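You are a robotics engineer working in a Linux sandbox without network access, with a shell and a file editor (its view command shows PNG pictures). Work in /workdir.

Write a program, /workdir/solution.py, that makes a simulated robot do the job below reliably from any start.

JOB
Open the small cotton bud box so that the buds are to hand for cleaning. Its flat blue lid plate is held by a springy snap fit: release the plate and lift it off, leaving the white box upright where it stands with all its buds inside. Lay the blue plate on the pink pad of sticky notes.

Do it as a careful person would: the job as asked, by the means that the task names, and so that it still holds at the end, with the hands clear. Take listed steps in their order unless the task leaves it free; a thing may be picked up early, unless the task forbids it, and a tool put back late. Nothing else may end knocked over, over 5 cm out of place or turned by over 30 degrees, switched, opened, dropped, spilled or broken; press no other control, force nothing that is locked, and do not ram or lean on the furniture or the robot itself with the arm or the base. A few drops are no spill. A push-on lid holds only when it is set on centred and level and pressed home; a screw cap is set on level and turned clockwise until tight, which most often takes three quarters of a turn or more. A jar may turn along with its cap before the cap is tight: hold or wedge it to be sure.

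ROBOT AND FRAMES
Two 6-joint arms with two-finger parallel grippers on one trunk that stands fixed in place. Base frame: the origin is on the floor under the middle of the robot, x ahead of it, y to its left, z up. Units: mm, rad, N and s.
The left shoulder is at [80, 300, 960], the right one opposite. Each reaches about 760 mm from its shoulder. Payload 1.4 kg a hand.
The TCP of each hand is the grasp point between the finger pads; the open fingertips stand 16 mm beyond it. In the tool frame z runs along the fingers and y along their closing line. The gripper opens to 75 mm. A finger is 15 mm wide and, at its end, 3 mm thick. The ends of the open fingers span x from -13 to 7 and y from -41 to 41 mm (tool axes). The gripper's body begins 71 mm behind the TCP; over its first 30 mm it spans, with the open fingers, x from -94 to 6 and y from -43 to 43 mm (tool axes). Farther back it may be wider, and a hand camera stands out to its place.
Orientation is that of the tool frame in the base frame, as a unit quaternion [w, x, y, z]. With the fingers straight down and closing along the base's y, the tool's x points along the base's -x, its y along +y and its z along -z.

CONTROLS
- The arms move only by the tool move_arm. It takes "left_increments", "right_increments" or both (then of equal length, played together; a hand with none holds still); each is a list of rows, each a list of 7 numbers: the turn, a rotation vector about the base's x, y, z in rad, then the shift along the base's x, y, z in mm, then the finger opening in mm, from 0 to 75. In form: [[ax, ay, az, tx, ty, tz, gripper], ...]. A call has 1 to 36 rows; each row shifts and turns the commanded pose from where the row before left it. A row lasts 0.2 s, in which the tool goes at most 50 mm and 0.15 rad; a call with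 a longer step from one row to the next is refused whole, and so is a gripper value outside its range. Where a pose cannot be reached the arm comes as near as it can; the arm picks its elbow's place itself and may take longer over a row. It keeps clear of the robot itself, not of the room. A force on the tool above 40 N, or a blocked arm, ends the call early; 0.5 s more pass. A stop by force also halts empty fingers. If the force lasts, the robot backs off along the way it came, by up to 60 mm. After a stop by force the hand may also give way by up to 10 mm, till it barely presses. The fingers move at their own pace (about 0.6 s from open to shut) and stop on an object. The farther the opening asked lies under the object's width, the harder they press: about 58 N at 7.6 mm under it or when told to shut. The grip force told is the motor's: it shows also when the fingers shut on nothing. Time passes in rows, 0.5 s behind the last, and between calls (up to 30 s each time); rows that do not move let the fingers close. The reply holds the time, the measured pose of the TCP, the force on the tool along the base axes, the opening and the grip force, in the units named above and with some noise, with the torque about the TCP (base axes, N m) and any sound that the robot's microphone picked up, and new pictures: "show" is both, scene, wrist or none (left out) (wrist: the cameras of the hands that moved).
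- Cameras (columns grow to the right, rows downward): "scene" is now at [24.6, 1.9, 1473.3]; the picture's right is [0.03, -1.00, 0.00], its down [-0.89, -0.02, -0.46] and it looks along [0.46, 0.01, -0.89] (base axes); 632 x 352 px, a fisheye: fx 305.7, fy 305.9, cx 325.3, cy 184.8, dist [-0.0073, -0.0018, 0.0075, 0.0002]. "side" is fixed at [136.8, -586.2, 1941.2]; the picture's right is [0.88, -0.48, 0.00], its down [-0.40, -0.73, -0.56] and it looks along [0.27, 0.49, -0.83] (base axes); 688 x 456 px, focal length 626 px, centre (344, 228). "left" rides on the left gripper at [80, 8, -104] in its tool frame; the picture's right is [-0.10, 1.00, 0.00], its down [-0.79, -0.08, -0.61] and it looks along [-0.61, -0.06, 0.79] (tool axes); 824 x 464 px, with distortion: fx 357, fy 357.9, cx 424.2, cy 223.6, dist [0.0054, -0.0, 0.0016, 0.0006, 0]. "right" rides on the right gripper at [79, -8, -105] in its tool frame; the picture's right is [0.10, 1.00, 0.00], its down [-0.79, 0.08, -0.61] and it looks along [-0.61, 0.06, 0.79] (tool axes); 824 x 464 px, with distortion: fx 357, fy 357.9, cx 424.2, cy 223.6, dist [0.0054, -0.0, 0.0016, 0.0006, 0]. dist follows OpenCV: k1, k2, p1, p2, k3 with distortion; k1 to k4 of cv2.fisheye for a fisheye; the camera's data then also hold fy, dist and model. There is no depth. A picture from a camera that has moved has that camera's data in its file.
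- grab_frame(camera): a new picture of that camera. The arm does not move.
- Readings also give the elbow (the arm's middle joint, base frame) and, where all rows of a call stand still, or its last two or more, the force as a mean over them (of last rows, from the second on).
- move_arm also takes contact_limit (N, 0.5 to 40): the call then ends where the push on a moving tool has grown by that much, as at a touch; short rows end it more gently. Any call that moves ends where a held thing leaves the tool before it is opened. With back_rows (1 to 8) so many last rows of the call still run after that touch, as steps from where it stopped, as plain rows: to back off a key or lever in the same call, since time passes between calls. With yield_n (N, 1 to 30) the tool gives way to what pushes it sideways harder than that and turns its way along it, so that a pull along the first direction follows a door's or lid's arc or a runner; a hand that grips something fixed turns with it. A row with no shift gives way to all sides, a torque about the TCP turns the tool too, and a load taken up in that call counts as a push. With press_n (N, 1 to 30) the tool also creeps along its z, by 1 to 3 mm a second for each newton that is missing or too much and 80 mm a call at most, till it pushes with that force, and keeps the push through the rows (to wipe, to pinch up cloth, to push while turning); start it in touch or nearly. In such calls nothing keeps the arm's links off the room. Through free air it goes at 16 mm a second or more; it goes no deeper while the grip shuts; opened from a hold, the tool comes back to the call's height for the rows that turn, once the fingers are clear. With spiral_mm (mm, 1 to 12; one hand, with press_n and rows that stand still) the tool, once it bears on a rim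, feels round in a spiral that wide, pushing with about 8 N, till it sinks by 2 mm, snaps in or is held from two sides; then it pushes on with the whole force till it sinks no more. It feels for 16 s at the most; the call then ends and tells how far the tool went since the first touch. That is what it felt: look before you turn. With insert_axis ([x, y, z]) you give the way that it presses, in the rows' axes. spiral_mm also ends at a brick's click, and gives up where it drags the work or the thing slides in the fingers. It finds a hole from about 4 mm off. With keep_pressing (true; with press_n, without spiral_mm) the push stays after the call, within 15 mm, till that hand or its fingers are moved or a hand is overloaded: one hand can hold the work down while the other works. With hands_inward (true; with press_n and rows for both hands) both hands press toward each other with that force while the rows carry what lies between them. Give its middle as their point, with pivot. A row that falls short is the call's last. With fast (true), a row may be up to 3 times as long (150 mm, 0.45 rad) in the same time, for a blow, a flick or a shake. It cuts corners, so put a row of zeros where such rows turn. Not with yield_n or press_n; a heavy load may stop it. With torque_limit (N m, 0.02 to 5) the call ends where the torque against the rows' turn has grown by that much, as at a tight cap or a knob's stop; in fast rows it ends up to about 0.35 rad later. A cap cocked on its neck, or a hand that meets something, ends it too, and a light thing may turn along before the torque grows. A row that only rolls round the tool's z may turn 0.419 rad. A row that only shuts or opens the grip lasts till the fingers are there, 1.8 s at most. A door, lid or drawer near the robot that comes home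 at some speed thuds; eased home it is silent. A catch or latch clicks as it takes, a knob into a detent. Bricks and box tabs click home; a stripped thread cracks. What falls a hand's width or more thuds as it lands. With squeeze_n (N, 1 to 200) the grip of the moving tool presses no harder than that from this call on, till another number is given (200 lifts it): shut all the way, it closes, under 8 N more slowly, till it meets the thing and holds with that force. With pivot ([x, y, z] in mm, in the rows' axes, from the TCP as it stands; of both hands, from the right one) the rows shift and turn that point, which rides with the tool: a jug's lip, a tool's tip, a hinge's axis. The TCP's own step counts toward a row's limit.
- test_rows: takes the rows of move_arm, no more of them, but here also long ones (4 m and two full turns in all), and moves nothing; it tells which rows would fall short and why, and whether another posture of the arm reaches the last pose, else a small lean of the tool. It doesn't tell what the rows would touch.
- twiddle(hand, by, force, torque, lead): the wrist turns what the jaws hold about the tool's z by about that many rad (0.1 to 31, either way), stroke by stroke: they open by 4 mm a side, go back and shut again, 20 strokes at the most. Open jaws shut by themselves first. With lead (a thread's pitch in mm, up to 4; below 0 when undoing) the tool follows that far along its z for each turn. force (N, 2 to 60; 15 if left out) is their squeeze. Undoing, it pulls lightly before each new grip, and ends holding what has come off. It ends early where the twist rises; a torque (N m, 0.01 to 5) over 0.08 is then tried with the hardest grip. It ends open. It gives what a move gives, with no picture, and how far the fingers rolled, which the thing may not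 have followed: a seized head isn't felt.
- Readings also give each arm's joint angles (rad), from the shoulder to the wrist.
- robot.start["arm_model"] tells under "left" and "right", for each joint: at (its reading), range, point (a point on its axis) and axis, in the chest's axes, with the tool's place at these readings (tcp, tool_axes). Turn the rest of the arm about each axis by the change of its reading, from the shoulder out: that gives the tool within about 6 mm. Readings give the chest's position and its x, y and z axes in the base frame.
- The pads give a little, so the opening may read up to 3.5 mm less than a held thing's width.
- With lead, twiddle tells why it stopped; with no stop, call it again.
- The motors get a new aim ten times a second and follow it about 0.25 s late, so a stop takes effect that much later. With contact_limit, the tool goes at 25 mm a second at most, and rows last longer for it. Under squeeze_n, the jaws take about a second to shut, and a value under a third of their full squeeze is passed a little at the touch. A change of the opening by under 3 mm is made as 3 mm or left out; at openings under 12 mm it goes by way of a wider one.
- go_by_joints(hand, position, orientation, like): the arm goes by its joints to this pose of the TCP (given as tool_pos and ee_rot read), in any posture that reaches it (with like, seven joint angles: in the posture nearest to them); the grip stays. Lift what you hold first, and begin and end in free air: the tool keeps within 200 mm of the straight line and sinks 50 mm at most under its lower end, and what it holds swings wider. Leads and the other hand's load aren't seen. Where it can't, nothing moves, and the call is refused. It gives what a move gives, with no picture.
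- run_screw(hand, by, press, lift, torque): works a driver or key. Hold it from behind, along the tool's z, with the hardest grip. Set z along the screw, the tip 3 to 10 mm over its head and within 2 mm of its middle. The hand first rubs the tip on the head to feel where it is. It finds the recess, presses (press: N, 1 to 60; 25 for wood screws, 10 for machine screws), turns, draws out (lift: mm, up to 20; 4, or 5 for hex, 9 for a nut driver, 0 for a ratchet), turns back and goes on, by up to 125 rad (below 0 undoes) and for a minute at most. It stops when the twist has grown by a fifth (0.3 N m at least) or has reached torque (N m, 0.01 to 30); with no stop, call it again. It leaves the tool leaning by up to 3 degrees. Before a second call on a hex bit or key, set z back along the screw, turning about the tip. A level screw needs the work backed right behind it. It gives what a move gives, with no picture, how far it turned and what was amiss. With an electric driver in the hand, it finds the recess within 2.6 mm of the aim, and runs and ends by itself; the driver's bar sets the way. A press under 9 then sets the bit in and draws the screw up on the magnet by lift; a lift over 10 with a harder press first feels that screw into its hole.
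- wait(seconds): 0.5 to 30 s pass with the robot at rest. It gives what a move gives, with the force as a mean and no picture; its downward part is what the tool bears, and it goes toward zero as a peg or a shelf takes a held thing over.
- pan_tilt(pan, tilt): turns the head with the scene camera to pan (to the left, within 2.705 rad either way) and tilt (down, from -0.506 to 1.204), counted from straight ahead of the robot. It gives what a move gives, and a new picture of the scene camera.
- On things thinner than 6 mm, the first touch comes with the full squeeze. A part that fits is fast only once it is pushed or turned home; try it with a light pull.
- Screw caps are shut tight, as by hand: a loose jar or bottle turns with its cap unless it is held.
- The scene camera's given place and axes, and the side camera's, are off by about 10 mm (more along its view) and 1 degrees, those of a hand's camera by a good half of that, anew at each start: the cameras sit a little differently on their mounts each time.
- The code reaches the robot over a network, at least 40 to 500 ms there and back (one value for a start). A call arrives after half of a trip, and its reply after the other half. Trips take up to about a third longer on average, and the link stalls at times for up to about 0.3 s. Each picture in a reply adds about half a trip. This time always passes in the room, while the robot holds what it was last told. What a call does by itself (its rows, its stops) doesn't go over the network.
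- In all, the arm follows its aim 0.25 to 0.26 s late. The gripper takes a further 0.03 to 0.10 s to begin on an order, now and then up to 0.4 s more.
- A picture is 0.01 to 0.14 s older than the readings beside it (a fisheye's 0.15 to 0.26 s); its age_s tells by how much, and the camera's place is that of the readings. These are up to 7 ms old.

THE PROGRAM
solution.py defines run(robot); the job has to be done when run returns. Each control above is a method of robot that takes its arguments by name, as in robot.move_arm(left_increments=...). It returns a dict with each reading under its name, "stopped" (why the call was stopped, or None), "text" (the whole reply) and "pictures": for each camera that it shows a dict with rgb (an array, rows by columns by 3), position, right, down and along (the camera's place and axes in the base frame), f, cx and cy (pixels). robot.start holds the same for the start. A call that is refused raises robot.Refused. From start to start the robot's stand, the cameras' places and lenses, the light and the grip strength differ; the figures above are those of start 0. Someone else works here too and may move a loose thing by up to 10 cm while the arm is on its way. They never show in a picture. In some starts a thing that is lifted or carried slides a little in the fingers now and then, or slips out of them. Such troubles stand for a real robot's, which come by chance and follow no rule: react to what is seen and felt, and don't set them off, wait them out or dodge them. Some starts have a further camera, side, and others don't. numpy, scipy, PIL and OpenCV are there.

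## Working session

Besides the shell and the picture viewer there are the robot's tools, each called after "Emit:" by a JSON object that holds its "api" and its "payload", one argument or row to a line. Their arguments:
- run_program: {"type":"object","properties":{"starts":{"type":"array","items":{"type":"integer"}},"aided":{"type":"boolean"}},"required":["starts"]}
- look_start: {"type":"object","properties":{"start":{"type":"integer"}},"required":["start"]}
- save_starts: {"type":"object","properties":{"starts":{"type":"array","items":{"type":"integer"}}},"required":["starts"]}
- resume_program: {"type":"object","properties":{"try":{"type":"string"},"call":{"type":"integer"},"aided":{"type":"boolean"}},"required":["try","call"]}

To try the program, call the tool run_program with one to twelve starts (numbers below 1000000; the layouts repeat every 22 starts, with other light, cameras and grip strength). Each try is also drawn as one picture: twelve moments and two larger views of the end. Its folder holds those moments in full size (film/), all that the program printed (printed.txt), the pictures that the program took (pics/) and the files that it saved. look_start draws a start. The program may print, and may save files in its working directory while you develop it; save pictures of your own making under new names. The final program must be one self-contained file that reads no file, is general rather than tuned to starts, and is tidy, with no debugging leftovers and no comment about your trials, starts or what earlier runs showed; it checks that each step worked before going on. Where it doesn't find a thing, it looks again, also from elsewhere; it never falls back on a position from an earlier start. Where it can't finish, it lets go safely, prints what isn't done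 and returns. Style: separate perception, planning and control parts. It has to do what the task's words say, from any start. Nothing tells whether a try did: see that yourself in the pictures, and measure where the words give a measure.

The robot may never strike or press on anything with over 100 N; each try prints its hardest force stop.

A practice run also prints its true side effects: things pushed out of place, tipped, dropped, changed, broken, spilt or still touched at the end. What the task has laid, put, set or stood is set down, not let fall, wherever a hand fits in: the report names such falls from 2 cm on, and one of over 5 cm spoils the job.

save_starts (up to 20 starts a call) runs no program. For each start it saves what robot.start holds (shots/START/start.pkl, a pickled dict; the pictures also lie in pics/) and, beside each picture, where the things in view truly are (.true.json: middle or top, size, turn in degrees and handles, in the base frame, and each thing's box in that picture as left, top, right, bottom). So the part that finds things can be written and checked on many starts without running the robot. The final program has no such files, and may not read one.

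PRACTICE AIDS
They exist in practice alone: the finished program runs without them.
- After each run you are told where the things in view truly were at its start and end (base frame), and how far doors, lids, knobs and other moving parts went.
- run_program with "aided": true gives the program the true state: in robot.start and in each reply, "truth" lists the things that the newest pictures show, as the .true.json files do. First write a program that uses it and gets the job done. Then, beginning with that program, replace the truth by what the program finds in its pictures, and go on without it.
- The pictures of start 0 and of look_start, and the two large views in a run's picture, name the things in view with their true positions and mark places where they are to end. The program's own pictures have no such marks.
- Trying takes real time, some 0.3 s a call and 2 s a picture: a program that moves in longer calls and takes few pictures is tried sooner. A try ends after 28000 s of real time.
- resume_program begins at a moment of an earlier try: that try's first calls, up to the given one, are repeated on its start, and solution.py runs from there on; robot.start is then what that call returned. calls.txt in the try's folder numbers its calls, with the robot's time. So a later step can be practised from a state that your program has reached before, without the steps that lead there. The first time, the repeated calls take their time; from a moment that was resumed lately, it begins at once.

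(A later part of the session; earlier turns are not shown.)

```bash
cd /workdir; ls; ls runs; cat mk.sh; cat src/a_geom.py src/b_perc.py
```

```text
an1.py
body.py
devlib.py
geo.py
kin.py
list.py
m0.png
m1.png
mk.sh
mont.py
pics
pnp.py
runs
shots
solution.py
src
start0
t1.py
t2.py
t3.py
vis.py
002_start1
004_start0
005_start0
006_start0
007_start0
008_start0
009_start0
010_start0
011_start0
cd /workdir; cat src/a_geom.py src/b_perc.py src/c_arm.py src/z_dev.py ${1:-body.py} > solution.py
import cv2
import numpy as np
from scipy.ndimage import map_coordinates
from scipy.optimize import least_squares
from scipy.spatial.transform import Rotation

# ---------------------------------------------------------------- geometry
# Poses are 4 x 4 matrices; lengths are in mm.

LEVEL_TOOL = np.array([[0., 0., 1.], [0., 1., 0.], [-1., 0., 0.]])  # fingers ahead, camera below


def pose(position=(0, 0, 0), rotation=np.eye(3)):
    result = np.eye(4)
    result[:3, :3], result[:3, 3] = rotation, position
    return result


def turn(vector):
    return Rotation.from_rotvec(vector).as_matrix()


def turn_between(start, end):
    """Rotation vector, in the outer frame, that leads from one pose to another."""
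    return Rotation.from_matrix(end[:3, :3] @ start[:3, :3].T).as_rotvec()


def apply(frame, points):
    return np.asarray(points, float) @ frame[:3, :3].T + frame[:3, 3]


def nudged(frame, shift=(0, 0, 0), spin=(0, 0, 0)):
    """The pose shifted along, and turned in place about, the outer frame's axes."""
    return pose(frame[:3, 3] + shift, turn(spin) @ frame[:3, :3])


def tool_axes(pitch, yaw=0.0, roll=0.0):
    """Tool orientation from degrees: pitch below the level, yaw to the left, roll about the fingers."""
    return Rotation.from_euler("ZYX", [yaw, pitch, roll], degrees=True).as_matrix() @ LEVEL_TOOL


def heading(frame):
    return np.arctan2(frame[1, 0], frame[0, 0])


def block_corners(size):
    """Corners of a block whose top face is centred on the origin."""
    length, width, height = size
    return np.array([(a * length / 2, b * width / 2, z) for z in (0, -height)
                     for a, b in ((-1, -1), (1, -1), (1, 1), (-1, 1))])


# -------------------------------------------------------------- perception

LID_SIZE = (92.0, 68.0, 1.5)
PAD_SIZE = (76.0, 76.0, 10.0)
FINGERTIP = np.array([5.0, 0.0, 16.0])   # midway between the fingers' ends, in the tool frame
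TIP_THICKNESS = 2.6


class View:
    """A picture with its camera model; `shift` corrects the camera's place."""

    def __init__(self, picture, shift=(0, 0, 0)):
        self.rgb = picture["rgb"].astype(np.float32)
        axes = np.array([picture["right"], picture["down"], picture["along"]], float).T
        self.pose = pose(np.array(picture["position"]) + shift, Rotation.from_matrix(axes).as_matrix())
        self.matrix = np.array([[picture["f"], 0, picture["cx"]],
                                [0, picture.get("fy", picture["f"]), picture["cy"]], [0, 0, 1]], float)
        self.dist = np.array(picture.get("dist", np.zeros(5)), float)
        self.fisheye = picture.get("model") == "fisheye"

    def project(self, points):
        local = apply(np.linalg.inv(self.pose), np.atleast_2d(points))[None]
        model = cv2.fisheye if self.fisheye else cv2
        return model.projectPoints(local, np.zeros(3), np.zeros(3), self.matrix, self.dist)[0].reshape(-1, 2)

    def rays(self, pixels):
        """Directions through these pixels, scaled to a depth of one."""
        model = cv2.fisheye if self.fisheye else cv2
        flat = model.undistortPoints(np.array(pixels, float).reshape(1, -1, 2), self.matrix, self.dist).reshape(-1, 2)
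        return np.column_stack([flat, np.ones(len(flat))]) @ self.pose[:3, :3].T

    def blueness(self):
        """Log of green over red, counted from the picture's usual cast; about 0.5 on the lid."""
        ratio = np.log((self.rgb[..., 1] + 12) / (self.rgb[..., 0] + 12))
        return ratio - np.median(ratio)

    def pinkness(self):
        return -self.blueness()


def sample(image, pixels):
    return map_coordinates(image, [pixels[..., 1], pixels[..., 0]], order=1, mode="nearest")


def patches(colour, level, least_area):
    """Pixel lists of the connected patches in which the colour map exceeds a level."""
    mask = (cv2.GaussianBlur(colour, (0, 0), 0.8) > level).astype(np.uint8)
    count, labels, stats, _ = cv2.connectedComponentsWithStats(mask)
    return [np.argwhere(labels == i)[:, ::-1].astype(float) for i in range(1, count)
            if stats[i, cv2.CC_STAT_AREA] >= least_area]


def varied(guess, view, change):
    """A thing's pose when the camera's pose is off by a turn (rad) and the thing's place by a shift."""
    eye = view.pose[:3, 3]
    rotation = turn(change[:3])
    return pose(eye + rotation @ (guess[:3, 3] - eye) + change[3:], rotation @ guess[:3, :3])


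def visible_corners(view, frame, size):
    """Corners of those faces of a block that face the camera; its underside never shows."""
    eye = apply(np.linalg.inv(frame), view.pose[:3, 3])
    corners = block_corners(size)
    facing = (corners[:, :2] * np.sign(eye[:2]) > 0) & (np.abs(eye[:2]) > np.array(size[:2]) / 2)
    keep = facing.any(1) | ((corners[:, 2] == 0) & (eye[2] > 0))
    return corners[keep] if keep.any() else corners


def fit_extent(view, pixels, size, guess, spread):
    """Pose of a block whose picture reaches as far as the patch in every direction, and the misfit in pixels."""
    angles = np.linspace(0, 2 * np.pi, 24, endpoint=False)
    directions = np.array([np.cos(angles), np.sin(angles)])
    extent = (pixels @ directions).max(0) + 0.5

    def misfit(change):
        frame = varied(guess, view, change)
        return (view.project(apply(frame, visible_corners(view, frame, size))) @ directions).max(0) - extent

    change = least_squares(lambda c: np.r_[misfit(c), c / spread], np.zeros(6), x_scale=spread).x
    return change, np.sqrt(np.mean(misfit(change) ** 2))


def outline_samples(view, frame, size):
    """Points along a block's outline in the picture (block frame), with their outward normals."""
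    corners = visible_corners(view, frame, size)
    pixels = view.project(apply(frame, corners))
    hull = cv2.convexHull(pixels.astype(np.float32), returnPoints=False).ravel()
    points, normals, weights = [], [], []
    for a, b in zip(hull, np.roll(hull, -1)):
        along = pixels[b] - pixels[a]
        length = np.linalg.norm(along)
        if length < 1.5:
            continue
        normal = np.array([along[1], -along[0]]) / length
        normal *= np.sign(normal @ (pixels[a] - pixels.mean(0)))
        parts = np.linspace(3 / length, 1 - 3 / length, int(length / 3)) if length > 12 else [0.5]
        for part in parts:
            points.append(corners[a] + part * (corners[b] - corners[a]))
            normals.append(normal)
            weights.append(1.0 if length > 12 else 2.5)
    return np.array(points), np.array(normals), np.array(weights)


def fit_outline(view, colour, size, guess, change, spread, contrast):
    """Refines a block's pose on the colour edges round it. Gives the change and the share of the outline found."""
    smooth = cv2.GaussianBlur(colour, (0, 0), 0.7)
    light = view.rgb.mean(2)
    found = 0.0
    for reach in (5.0, 3.5, 2.5, 2.5):
        frame = varied(guess, view, change)
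        points, normals, weights = outline_samples(view, frame, size)
        pixels = view.project(apply(frame, points))
        steps = np.arange(-reach, reach + 0.01, 0.25)
        lines = pixels[:, None] + steps[None, :, None] * normals[:, None]
        fall = sample(smooth, lines - normals[:, None]) - sample(smooth, lines + normals[:, None])
        peak = fall.max(1)
        crest = np.clip(fall - 0.6 * peak[:, None], 0, None) + 1e-9
        offsets = (crest * steps).sum(1) / crest.sum(1)
        hidden = sample(light, pixels + 5 * normals) < 0.3 * np.median(light)
        inside = np.all((pixels > 3) & (pixels < np.array(colour.shape[::-1]) - 4), axis=1)
        good = (peak > contrast) & ~hidden & inside
        if good.sum() < 10:
            return change, 0.0
        edges = pixels + offsets[:, None] * normals

        def misfit(c):
            return ((view.project(apply(varied(guess, view, c), points[good])) - edges[good]) * normals[good]).sum(1)

        def cost(c):
            error = misfit(c)
            return np.r_[weights[good] * error / np.sqrt(1 + np.abs(error) / 0.7), c / spread]

        change = least_squares(cost, change, x_scale=spread).x
        found = np.sum(np.abs(misfit(change)) < 1.0) / len(points)
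    return change, found


def locate(view, colour, level, size, guess, degrees, millimetres):
    """Pose of a coloured block that is expected near a guess, or None."""
    spread = np.r_[np.radians(np.broadcast_to(degrees, 3)), np.broadcast_to(millimetres, 3)]
    expected = view.project(apply(guess, block_corners(size)))
    span = np.ptp(expected, axis=0).max()
    best = None
    for pixels in patches(colour, level, span):
        if not 0.45 * span < np.ptp(pixels, axis=0).max() < 2.2 * span:
            continue
        change, error = fit_extent(view, pixels, size, guess, spread)
        if error > 2 + 0.04 * span:
            continue
        change, found = fit_outline(view, colour, size, guess, change, spread, 0.6 * level)
        if found > 0.55 and (best is None or found > best[0]):
            best = found, varied(guess, view, change)
    return None if best is None else best[1]


def camera_shift(view, tool, opening):
    """How far the hand camera sits from its given place (tool axes), told by where it sees the fingertips."""
    half = np.array([0, (opening + TIP_THICKNESS) / 2, 0])
    light = cv2.GaussianBlur(view.rgb.mean(2), (0, 0), 0.7)
    rays = []
    for tip in (FINGERTIP - half, FINGERTIP + half):
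        expected, root = view.project(apply(tool, [tip, tip - [8, 0, 30]]))
        outward = (expected - root) / np.linalg.norm(expected - root)
        corner = np.int32(expected) - 55
        window = light[corner[1]:corner[1] + 110, corner[0]:corner[0] + 110]
        finger, behind = np.percentile(window, [3, 70])
        dark = patches(-window, -(finger + behind) / 2, 150)
        if behind < 1.6 * finger or not dark:
            return None
        pixels = max(dark, key=len) + corner
        reach = pixels @ outward
        end = pixels[reach > reach.max() - 2.0]
        if np.ptp(end, axis=0).max() > 14:
            return None
        rays.append(view.rays([end.mean(0) + 1.2 * outward])[0] @ tool[:3, :3])
    depths = np.linalg.lstsq(np.column_stack([-rays[0], rays[1]]), 2 * half, rcond=None)[0]
    eye = FINGERTIP - (depths[0] * rays[0] + depths[1] * rays[1]) / 2
    shift = eye - apply(np.linalg.inv(tool), view.pose[:3, 3])
    return shift if np.linalg.norm(shift) < 25 else None
```

```bash
cd /workdir; cat src/c_arm.py src/z_dev.py body.py
```

```text
# ----------------------------------------------------------------- control

OPEN = 75.0


class Failure(Exception):
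    """A step did not work and cannot be repeated."""


class Kinematics:
    """The six moving joints of one arm, from the robot's own model of it."""

    def __init__(self, start, hand):
        model = start["arm_model"][hand]
        self.used = [i for i, axis in enumerate(model["axis"]) if np.any(axis)]
        axes = np.array(model["axis"], float)[self.used]
        self.axes = axes / np.linalg.norm(axes, axis=1, keepdims=True)
        self.points = np.array(model["point"], float)[self.used]
        self.rest = np.array(model["at"], float)[self.used]
        self.low, self.high = np.array(model["range"], float)[self.used].T
        self.chest = pose(start["chest position"], np.array(start["chest axes"], float).T)
        self.tool = pose(model["tcp"], Rotation.from_matrix(np.array(model["tool_axes"]).T).as_matrix())

    def forward(self, angles):
        """Tool pose and its Jacobian."""
        frame, axes, points = self.chest, [], []
        for axis, point, rotation in zip(self.axes, self.points, turn(self.axes * (angles - self.rest)[:, None])):
            axes.append(frame[:3, :3] @ axis)
            points.append(apply(frame, point))
            frame = frame @ pose(point - rotation @ point, rotation)
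        frame = frame @ self.tool
        return frame, np.vstack([np.cross(axes, frame[:3, 3] - np.array(points)).T, np.array(axes).T])

    def inverse(self, target, angles):
        """Joint angles for a tool pose, sought from the given ones, and how far off they leave it."""
        scale = np.array([1, 1, 1, 200, 200, 200.0])
        for _ in range(40):
            frame, jacobian = self.forward(angles)
            error = scale * np.r_[target[:3, 3] - frame[:3, 3], turn_between(frame, target)]
            if np.linalg.norm(error) < 0.01:
                break
            jacobian = scale[:, None] * jacobian
            step = np.linalg.solve(jacobian.T @ jacobian + 4 * np.eye(6), jacobian.T @ error)
            angles = np.clip(angles + step * min(1, 0.3 / np.abs(step).max()), self.low, self.high)
        return angles, np.linalg.norm(error)


class Link:
    """The robot, with its newest readings."""

    def __init__(self, robot):
        self.robot, self.reply = robot, robot.start

    def call(self, name, **arguments):
        self.reply = {**self.reply, **getattr(self.robot, name)(**arguments)}
        return self.reply


class Arm:
    """One arm with its gripper and camera. Each joint is commanded ahead by as much as its friction holds it back."""

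    FRICTION = np.array([4.5, 17.0, 11.0, 10.0, 7.0, 3.0]) / 1000   # rad

    def __init__(self, link, hand):
        self.link, self.hand = link, hand
        self.model = Kinematics(link.reply, hand)
        self.command = self.tool()
        self.opening = OPEN
        self.shift = np.zeros(3)
        self.lag = np.array([-self.FRICTION, self.FRICTION])

    def read(self, name):
        return self.link.reply[f"{self.hand}_{name}"]

    def tool(self):
        w, x, y, z = self.read("ee_rot")
        return pose(self.read("tool_pos"), Rotation.from_quat([x, y, z, w]).as_matrix())

    def angles(self, frame=None):
        near = np.array(self.read("joint angles"))[self.model.used]
        return self.model.inverse(self.tool() if frame is None else frame, near)[0]

    def look(self):
        picture = self.link.call("grab_frame", camera=self.hand)["pictures"][self.hand]
        return View(picture, self.tool()[:3, :3] @ self.shift)

    def send(self, commands, **options):
        """Plays commanded poses, one a row. Tells whether all of them were played."""
        rows, last = [], self.command
        for command in commands:
            spin, shift = turn_between(last, command), command[:3, 3] - last[:3, 3]
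            parts = int(max(np.linalg.norm(spin) / 0.145, np.linalg.norm(shift) / 48)) + 1
            rows += [[*map(float, spin / parts), *map(float, shift / parts), self.opening]] * parts
            last = command
        for first in range(0, len(rows), 36):
            if self.link.call("move_arm", **{f"{self.hand}_increments": rows[first:first + 36]}, **options)["stopped"]:
                self.command = self.tool()
                return False
        self.command = last
        return True

    def joint_path(self, target, step):
        """Joint angles along the straight way to a pose, from where the tool is."""
        start, angles = self.tool(), [self.angles()]
        shift, spin = target[:3, 3] - start[:3, 3], turn_between(start, target)
        count = int(max(np.linalg.norm(shift), 250 * np.linalg.norm(spin)) / step) + 1
        for part in np.arange(1, count + 1) / count:
            found, error = self.model.inverse(nudged(start, part * shift, part * spin), angles[-1])
            if error > 1:
                raise Failure(f"the {self.hand} hand cannot reach {np.round(target[:3, 3])}")
            angles.append(found)
        return np.array(angles)

    def move(self, target, step=25.0, **options):
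        """Straight to a pose, `step` mm a row."""
        path = self.joint_path(target, step)
        side, commands = np.zeros(6), []
        for before, angles in zip(path, path[1:]):
            side = np.clip(side + (angles - before) / 0.0012, -1, 1)
            commands.append(self.model.forward(angles + self.lag.mean(0) + side * np.diff(self.lag, axis=0)[0] / 2)[0])
        if not self.send(commands + commands[-1:], **options):
            return False
        self.learn_lag(path[0], side)
        return True

    def learn_lag(self, before, side):
        angles = self.angles()
        behind = self.angles(self.command) - angles
        for joint in np.flatnonzero(np.abs(side) == 1):
            index = int(side[joint] > 0)
            surprise = behind[joint] - self.lag[index, joint]
            moved = (angles[joint] - before[joint]) * side[joint] > 0.001
            if moved or surprise * side[joint] > 0:
                self.lag[index, joint] += np.clip(0.6 * surprise, -0.006, 0.006)

    def miss(self, target):
        """How far the tool is from a pose; a degree counts as 1.5 mm."""
        tool = self.tool()
        return max(np.linalg.norm(target[:3, 3] - tool[:3, 3]), 86 * np.linalg.norm(turn_between(tool, target)))

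    def reach(self, target, step=25.0, within=1.0, tries=5):
        """Moves, and corrects until the tool is read at the pose."""
        for _ in range(tries):
            if self.miss(target) < within:
                break
            if not self.move(target, step):
                raise Failure(f"the {self.hand} arm was stopped: {self.link.reply['stopped']}")
            step = min(step, 4.0)

    def grip(self, opening, squeeze=200, rows=1):
        self.opening = float(opening)
        self.send([self.command] * rows, squeeze_n=squeeze)


    STIFFNESS = np.array([80.0, 80.0, 80.0, 10.0, 10.0, 10.0])   # N m / rad

    def bear(self, target, force, rows=5, **options):
        """Commands the pose plus what makes the soft joints press there with a force (N, base axes)."""
        angles = self.angles(target)
        give = self.model.forward(angles)[1][:3].T @ np.array(force) / 1000 / self.STIFFNESS
        start, end = self.angles(self.command), angles + self.lag.mean(0) + give
        return self.send([self.model.forward(start + (end - start) * (i + 1) / rows)[0] for i in range(rows)], **options)

import pickle
np.set_printoptions(precision=1,suppress=True,linewidth=170)
LOG=[]
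def ypr(T):
    y,p,r=Rotation.from_matrix(T[:3,:3]@LEVEL_TOOL.T).as_euler('ZYX',degrees=True); return np.array([p,y,r])
def show(arm,tag,L=None):
    T=arm.tool(); extra=''
    if L is not None:
        rel=np.linalg.inv(L)@T; extra=f' rel {rel[:3,3]} {ypr(rel)}'
    rep=arm.link.reply
    q=arm.angles(); LOG.append((arm.hand,arm.angles(arm.command)-q,arm.model.forward(q)[1],arm.read('wrist_force'),arm.read('moment'))); pickle.dump(LOG,open('log.pkl','wb'))
    snd=[l for l in rep['text'].split('\n') if not l.startswith(('left','right','time_s','chest','head'))]
    print(f"{tag} {arm.hand} t{rep['time_s']} {T[:3,3]} {ypr(T)}{extra} F{arm.read('wrist_force')} w{arm.read('grip_width')} g{arm.read('grip_force')}",rep['stopped'] or '',snd or '')
def truth(link,names=('cotton bud box','cotton bud box lid','beige toner tub','toner tub lid')):
    r=link.call('grab_frame',camera='side' if 'side' in link.robot.start['pictures'] else 'scene')
    tr=r.get('truth') or []
    if isinstance(tr,dict): tr=tr.get('things',[])
    print('      ',' | '.join(f"{t['name'][-7:]} {t['centre']} y{t.get('yaw')} t{t.get('tilt')}" for t in tr if t['name'] in names))
    return {t['name']:t for t in tr}
def snap(arm,name):
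    v=arm.look(); pickle.dump(dict(pic=arm.link.reply['pictures'][arm.hand],tool=arm.tool(),shift=arm.shift,w=arm.read('grip_width')),open(name+'.pkl','wb')); return v
def see_lid(arm,L,deg,mm,name='v'):
    v=snap(arm,name); N=locate(v,v.blueness(),0.2,LID_SIZE,L,deg,mm)
    if N is None: print('   lid not found',name); return L
    print('   lid',name,N[:3,3],np.degrees(turn_between(np.eye(4),N))); return N
def setup(robot):
    link=Link(robot); A=Arm(link,'left'); B=Arm(link,'right')
    link.call('pan_tilt',pan=0.05,tilt=0.8)
    c=np.array(truth(link)['cotton bud box lid']['centre'])
    for arm,s in ((A,1),(B,-1)):
        arm.move(pose((420,300*s,980),tool_axes(70)))
        arm.move(pose((560,230*s,1080),tool_axes(15,-10*s)))
        v=snap(arm,'cal'+arm.hand); arm.shift=camera_shift(v,arm.tool(),arm.read('grip_width')); print(arm.shift)
    return link,A,B,c
def align(A,L,rel,step=10,name='al',tol=1.3):
    for i in range(4):
        A.reach(L@rel,step); L=see_lid(A,L,(1.5,0.5,0.5),4,name)
        if A.miss(L@rel)<tol*2 and abs((np.linalg.inv(L)@A.tool())[1,3]-rel[1,3])<tol: break
    show(A,'aligned',L); return L
def hookpose(x,y,z,R,w):
    return pose(np.array([x,y,z])-R@np.array([5,w/2,16]),R)
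def run(robot):
    link,B,A,c=setup(robot)
    L=pose(c+(0,0,2))
    w=24; RB=tool_axes(10,-55,-85)
    B.move(L@pose((-70,70,70),tool_axes(40,-45))); LB=see_lid(B,L,4,15,'b1')
    B.opening=w
    B.move(LB@hookpose(-10,85,30,RB,w)); LB=see_lid(B,LB,2,6,'b2')
    B.reach(LB@hookpose(10,55,-8,RB,w),8); LB=see_lid(B,LB,(1,1,1),4,'b3'); B.reach(LB@hookpose(10,55,-8,RB,w),8); show(B,'standoff',LB)
    B.move(LB@hookpose(-5,110,10,RB,w))
    A.move(L@pose((-115,0,70),tool_axes(35))); LA=see_lid(A,L,4,15,'a1')
    LA=align(A,LA,pose((-78,0,-4),tool_axes(12,0,-8)))
    A.reach(LA@pose((-36,0,-5),tool_axes(12,0,-8)),3); show(A,'in',LA); see_lid(A,LA,(1,0.5,0.5),4,'a4')
    A.grip(55,8,rows=2); show(A,'grip',LA); truth(link)
    A.grip(55,30,rows=2); show(A,'grip',LA); truth(link)
    TA=A.tool()
    for f in (4,8,12):
        A.bear(TA,(0,0,-f)); show(A,'press',LA)
    truth(link); snap(A,'a5')
    B.reach(LB@hookpose(10,55,-8,RB,w),8); show(B,'standoff',LB); snap(B,'b4')
    for y in (45,38,34,32,30):
        B.move(LB@hookpose(10,y,-8,RB,w),2); show(B,f'to {y}',LB); print('     hook',apply(np.linalg.inv(LB)@B.tool(),[5,w/2,16]))
    snap(B,'b5'); snap(A,'a6'); truth(link)
    pickle.dump((LA,LB,A.command,B.command,A.shift,B.shift,A.lag,B.lag),open('state.pkl','wb'))
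```

View /workdir/start0/pics/000_side.png

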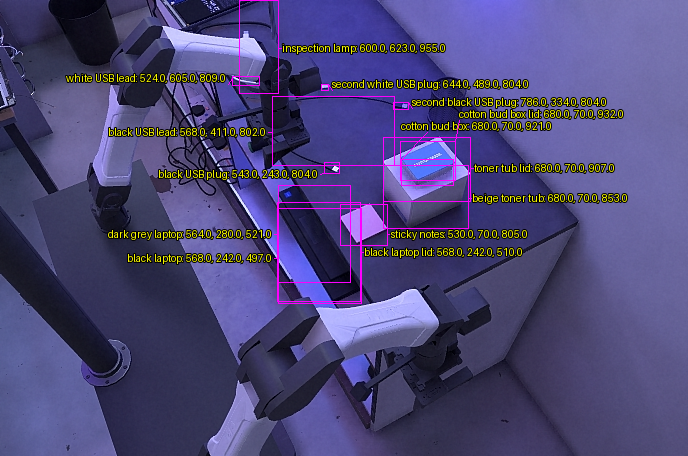

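```bash
cd /workdir; cat runs/011_start0/printed.txt; ls runs/011_start0 runs/011_start0/pics; cat shots/0/pics/*side*.true.json | head -c 3000; cat mont.py; cat geo.py
```

```text
       bud box [680.0, 70.0, 921.0] y0.0 t0 | tub lid [680.0, 70.0, 907.0] y0.0 t0 | box lid [680.0, 70.0, 932.0] y0.0 t0 | ner tub [680.0, 70.0, 853.0] y0.0 t0
[-6.3  1.5 -6.3]
[-12.2  -5.    5. ]
   lid b1 [682.5  61.8 946.3] [-2.9 -0.5  0.5]
   lid not found b2
   lid b3 [682.2  63.9 946.6] [-2.7 -1.1  0.5]
standoff left t23.6 [687.5 132.7 950.3] [  7.4 -54.6 -85.9] rel [ 6.  68.5  6.8] [ 10.2 -54.9 -85.2] F[-7.0, -0.8, 1.6] w24.3 g0.2  
Traceback (most recent call last):
  File "solution.py", line 447, in run
    A.move(L@pose((-115,0,70),tool_axes(35))); LA=see_lid(A,L,4,15,'a1')
    ~~~~~~^^^^^^^^^^^^^^^^^^^^^^^^^^^^^^^^^^^
  File "solution.py", line 349, in move
    path = self.joint_path(target, step)
  File "solution.py", line 343, in joint_path
    raise Failure(f"the {self.hand} hand cannot reach {np.round(target[:3, 3])}")
<run_path>.Failure: the right hand cannot reach [ 565.   70. 1004.]
runs/011_start0:
b1.pkl
b2.pkl
b3.pkl
calleft.pkl
calls.txt
calright.pkl
film
film.png
log.pkl
pics
printed.txt
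solution.py

runs/011_start0/pics:
000_left.json
000_left.png
000_right.json
000_right.png
000_scene.json
000_scene.png
000_side.json
000_side.png
001_scene.json
001_scene.png
002_side.json
002_side.png
005_left.json
005_left.png
009_right.json
009_right.png
012_left.json
012_left.png
014_left.json
014_left.png
018_left.json
018_left.png
{"time_s": 0.0, "things": [{"name": "cotton bud box", "centre": [680.0, 70.0, 921.0], "size": [90.0, 66.0, 22.0], "yaw": 0.0, "tilt": 0, "foot_top_z": [910.0, 932.0], "box": [401, 159, 453, 185]}, {"name": "black USB plug", "centre": [543.0, 243.0, 804.0], "size": [34.0, 15.0, 8.0], "yaw": -59.0, "tilt": 0, "foot_top_z": [800.0, 808.0], "box": [324, 162, 339, 173]}, {"name": "black USB lead", "centre": [568.0, 411.0, 802.0], "corners": [[632.0, 455.0, 802.0], [453.0, 479.0, 802.0], [535.0, 258.0, 804.0], [773.0, 345.0, 804.0]], "top_z": 804.0, "box": [272, 96, 394, 165]}, {"name": "sticky notes", "centre": [530.0, 70.0, 805.0], "size": [76.0, 76.0, 10.0], "yaw": 0.0, "tilt": 0, "foot_top_z": [800.0, 810.0], "box": [340, 204, 387, 245]}, {"name": "second white USB plug", "centre": [644.0, 489.0, 804.0], "size": [34.0, 15.0, 8.0], "yaw": -23.0, "tilt": 0, "foot_top_z": [800.0, 808.0], "box": [321, 84, 328, 90]}, {"name": "white USB lead", "centre": [524.0, 605.0, 809.0], "corners": [[549.0, 748.0, 804.0], [463.0, 638.0, 808.0], [563.0, 523.0, 809.0], [629.0, 496.0, 804.0]], "top_z": 820.0, "box": [232, 76, 259, 85]}, {"name": "toner tub lid", "centre": [680.0, 70.0, 907.0], "size": [143.0, 118.0, 7.0], "yaw": 0.0, "tilt": 0, "foot_top_z": [903.0, 910.0], "box": [383, 137, 470, 201]}, {"name": "cotton bud box lid", "centre": [680.0, 70.0, 932.0], "size": [92.0, 68.0, 5.0], "yaw": 0.0, "tilt": 0, "foot_top_z": [929.0, 934.0], "box": [400, 141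, 455, 180]}, {"name": "beige toner tub", "centre": [680.0, 70.0, 853.0], "size": [140.0, 115.0, 106.0], "yaw": 0.0, "tilt": 0, "foot_top_z": [800.0, 906.0], "box": [383, 165, 468, 228]}, {"name": "inspection lamp", "centre": [600.0, 623.0, 955.0], "size": [265.0, 140.0, 310.0], "yaw": 20.0, "tilt": 0, "foot_top_z": [800.0, 1110.0], "box": [239, 0, 278, 93]}, {"name": "second black USB plug", "centre": [786.0, 334.0, 804.0], "size": [34.0, 15.0, 8.0], "yaw": -42.0, "tilt": 0, "foot_top_z": [800.0, 808.0], "box": [393, 102, 408, 109]}, {"name": "dark grey laptop", "centre": [564.0, 280.0, 521.0], "size": [320.0, 192.0, 15.0], "yaw": -90.0, "tilt": 0, "foot_top_z": [513.0, 528.0], "box": [278, 185, 350, 282]}, {"name": "black laptop lid", "centre": [568.0, 242.0, 510.0], "handles": [[453.0, 243.0, 510.0]], "moves": "turns", "axis": [0.01, 1.0, 0.0], "pivot": [685.0, 240.0, 508.0], "now": -0.0, "shut_open": [0.0, 135.0], "box": [277, 202, 360, 301]}, {"name": "black laptop", "centre": [568.0, 242.0, 497.0], "size": [340.0, 235.0, 15.0], "yaw": -91.0, "tilt": 0, "foot_top_z": [490.0, 505.0], "box": [278, 208, 361, 303]}]}import sys, cv2, numpy as np
# mont.py out cols [flags r=rot180, gN gamma] files...
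out=sys.argv[1]; cols=int(sys.argv[2]); fl=sys.argv[3]; fs=sys.argv[4:]
ims=[]
for f in fs:
    i=cv2.imread(f)
    if 'r' in fl and ('left' in f or 'right' in f): i=i[::-1,::-1].copy()
    if 'g' in fl: i=(255*(i/255.)**0.6).astype(np.uint8)
    i=cv2.resize(i,(824,464),interpolation=cv2.INTER_CUBIC) if i.shape[:2]!=(464,824) else i
    cv2.putText(i,f.split('/')[-1],(5,15),0,0.5,(0,255,255),1)
    ims.append(i)
while len(ims)%cols: ims.append(np.zeros_like(ims[0]))
m=np.vstack([np.hstack(ims[r:r+cols]) for r in range(0,len(ims),cols)])
if 'h' in fl: m=cv2.resize(m,None,fx=0.6,fy=0.6,interpolation=cv2.INTER_AREA)
cv2.imwrite(out,m)
import pickle
for f in 'a_geom b_perc c_arm'.split(): exec(open(f'src/{f}.py').read())
from scipy.spatial import cKDTree
np.set_printoptions(precision=1,suppress=True,linewidth=170)
S=pickle.load(open('shots/0/start.pkl','rb')); KK={h:Kinematics(S,h) for h in ('left','right')}
def finger(w,s,n=18):
    P=[]
    for z in np.r_[16,15,14,13,np.linspace(12,-68,n)]:
        xl=5-(16-z)*0.12; xu=np.interp(-z,[-16,22,40,55,68],[-7,-45,-62,-80,-85]); th=np.interp(-z,[-16,0,40,68],[2.6,7,24,32])
        for x in np.linspace(xu,xl,7):
            for y in (0,th): P.append((x,s*(w/2+y),z))
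    return np.array(P)
def boxp(lo,hi,n=6):
    g=np.stack(np.meshgrid(*[np.linspace(a,b,n) for a,b in zip(lo,hi)]),-1).reshape(-1,3); return g
def handpts(w):
    cam=boxp((68,-18,-120),(94,18,-100),4); stalk=np.linspace((-10,0,-140),(75,0,-115),12)
    a=np.linspace(0,6.28,14); cyl=np.array([(-43+33*np.cos(t),33*np.sin(t),z) for t in a for z in np.linspace(-100,-200,8)])
    return np.vstack([finger(w,1),finger(w,-1),boxp((-94,-43,-101),(6,43,-71),9),cam,stalk,cyl])
def reach(h,T):
    K=KK[h]; q,e=K.inverse(T,np.array([0.4,0.9,1.3,-0.3,1.6,0])); 
    return e,q
def ramp(P):
    # side = +y; wall at the least y
    y0=P[:,1].min(); lead=P[np.argmin(P[:,1])]
    from scipy.spatial import ConvexHull
    Q=P[P[:,1]<y0+25][:,1:]; h=Q[ConvexHull(Q).vertices]
    for a,b in zip(h,np.roll(h,-1,0)):
        if (a[0]-y0-0.9)*(b[0]-y0-0.9)<=0 and b[0]<a[0]:
            return np.degrees(np.arctan2(a[1]-b[1],a[0]-b[0])),lead
    return None,lead
if __name__=='__main__':
    TA=pose((-34,0,-5),tool_axes(12,0,-8)); PA=apply(TA,handpts(69)); tree=cKDTree(PA)
    for c in [(730,20,934),(680,70,934)]: print('A',reach('right',pose(c)@TA))
    for roll,w in [(0,0),(-45,0),(-70,0),(-90,0),(45,0),(70,0),(90,0),(-90,20),(90,20)]:
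      for yaw in (-45,-55,-65,-75):
        for pitch in (0,12):
            R=tool_axes(pitch,yaw,roll); P=handpts(w)@R.T
            F=(np.vstack([finger(w,1),finger(w,-1)]) if w==0 else finger(w,1 if roll<0 else -1))@R.T
            sl,lead=ramp(F); t=np.array([8,33,-6])-lead; P=P+t
            tub=P[(abs(P[:,0])<72)&(abs(P[:,1])<60)][:,2].min()+24
            e,q=reach('left',pose((730,20,934))@pose(t,R))
            print(roll,w,yaw,pitch,'ramp %.0f'%sl,'clear %.0f'%tree.query(P)[0].min(),'tub %.0f'%tub,'low %.0f'%(P[:,2].min()+134),'err %.0f elbow %.2f'%(e,q[2]))
```

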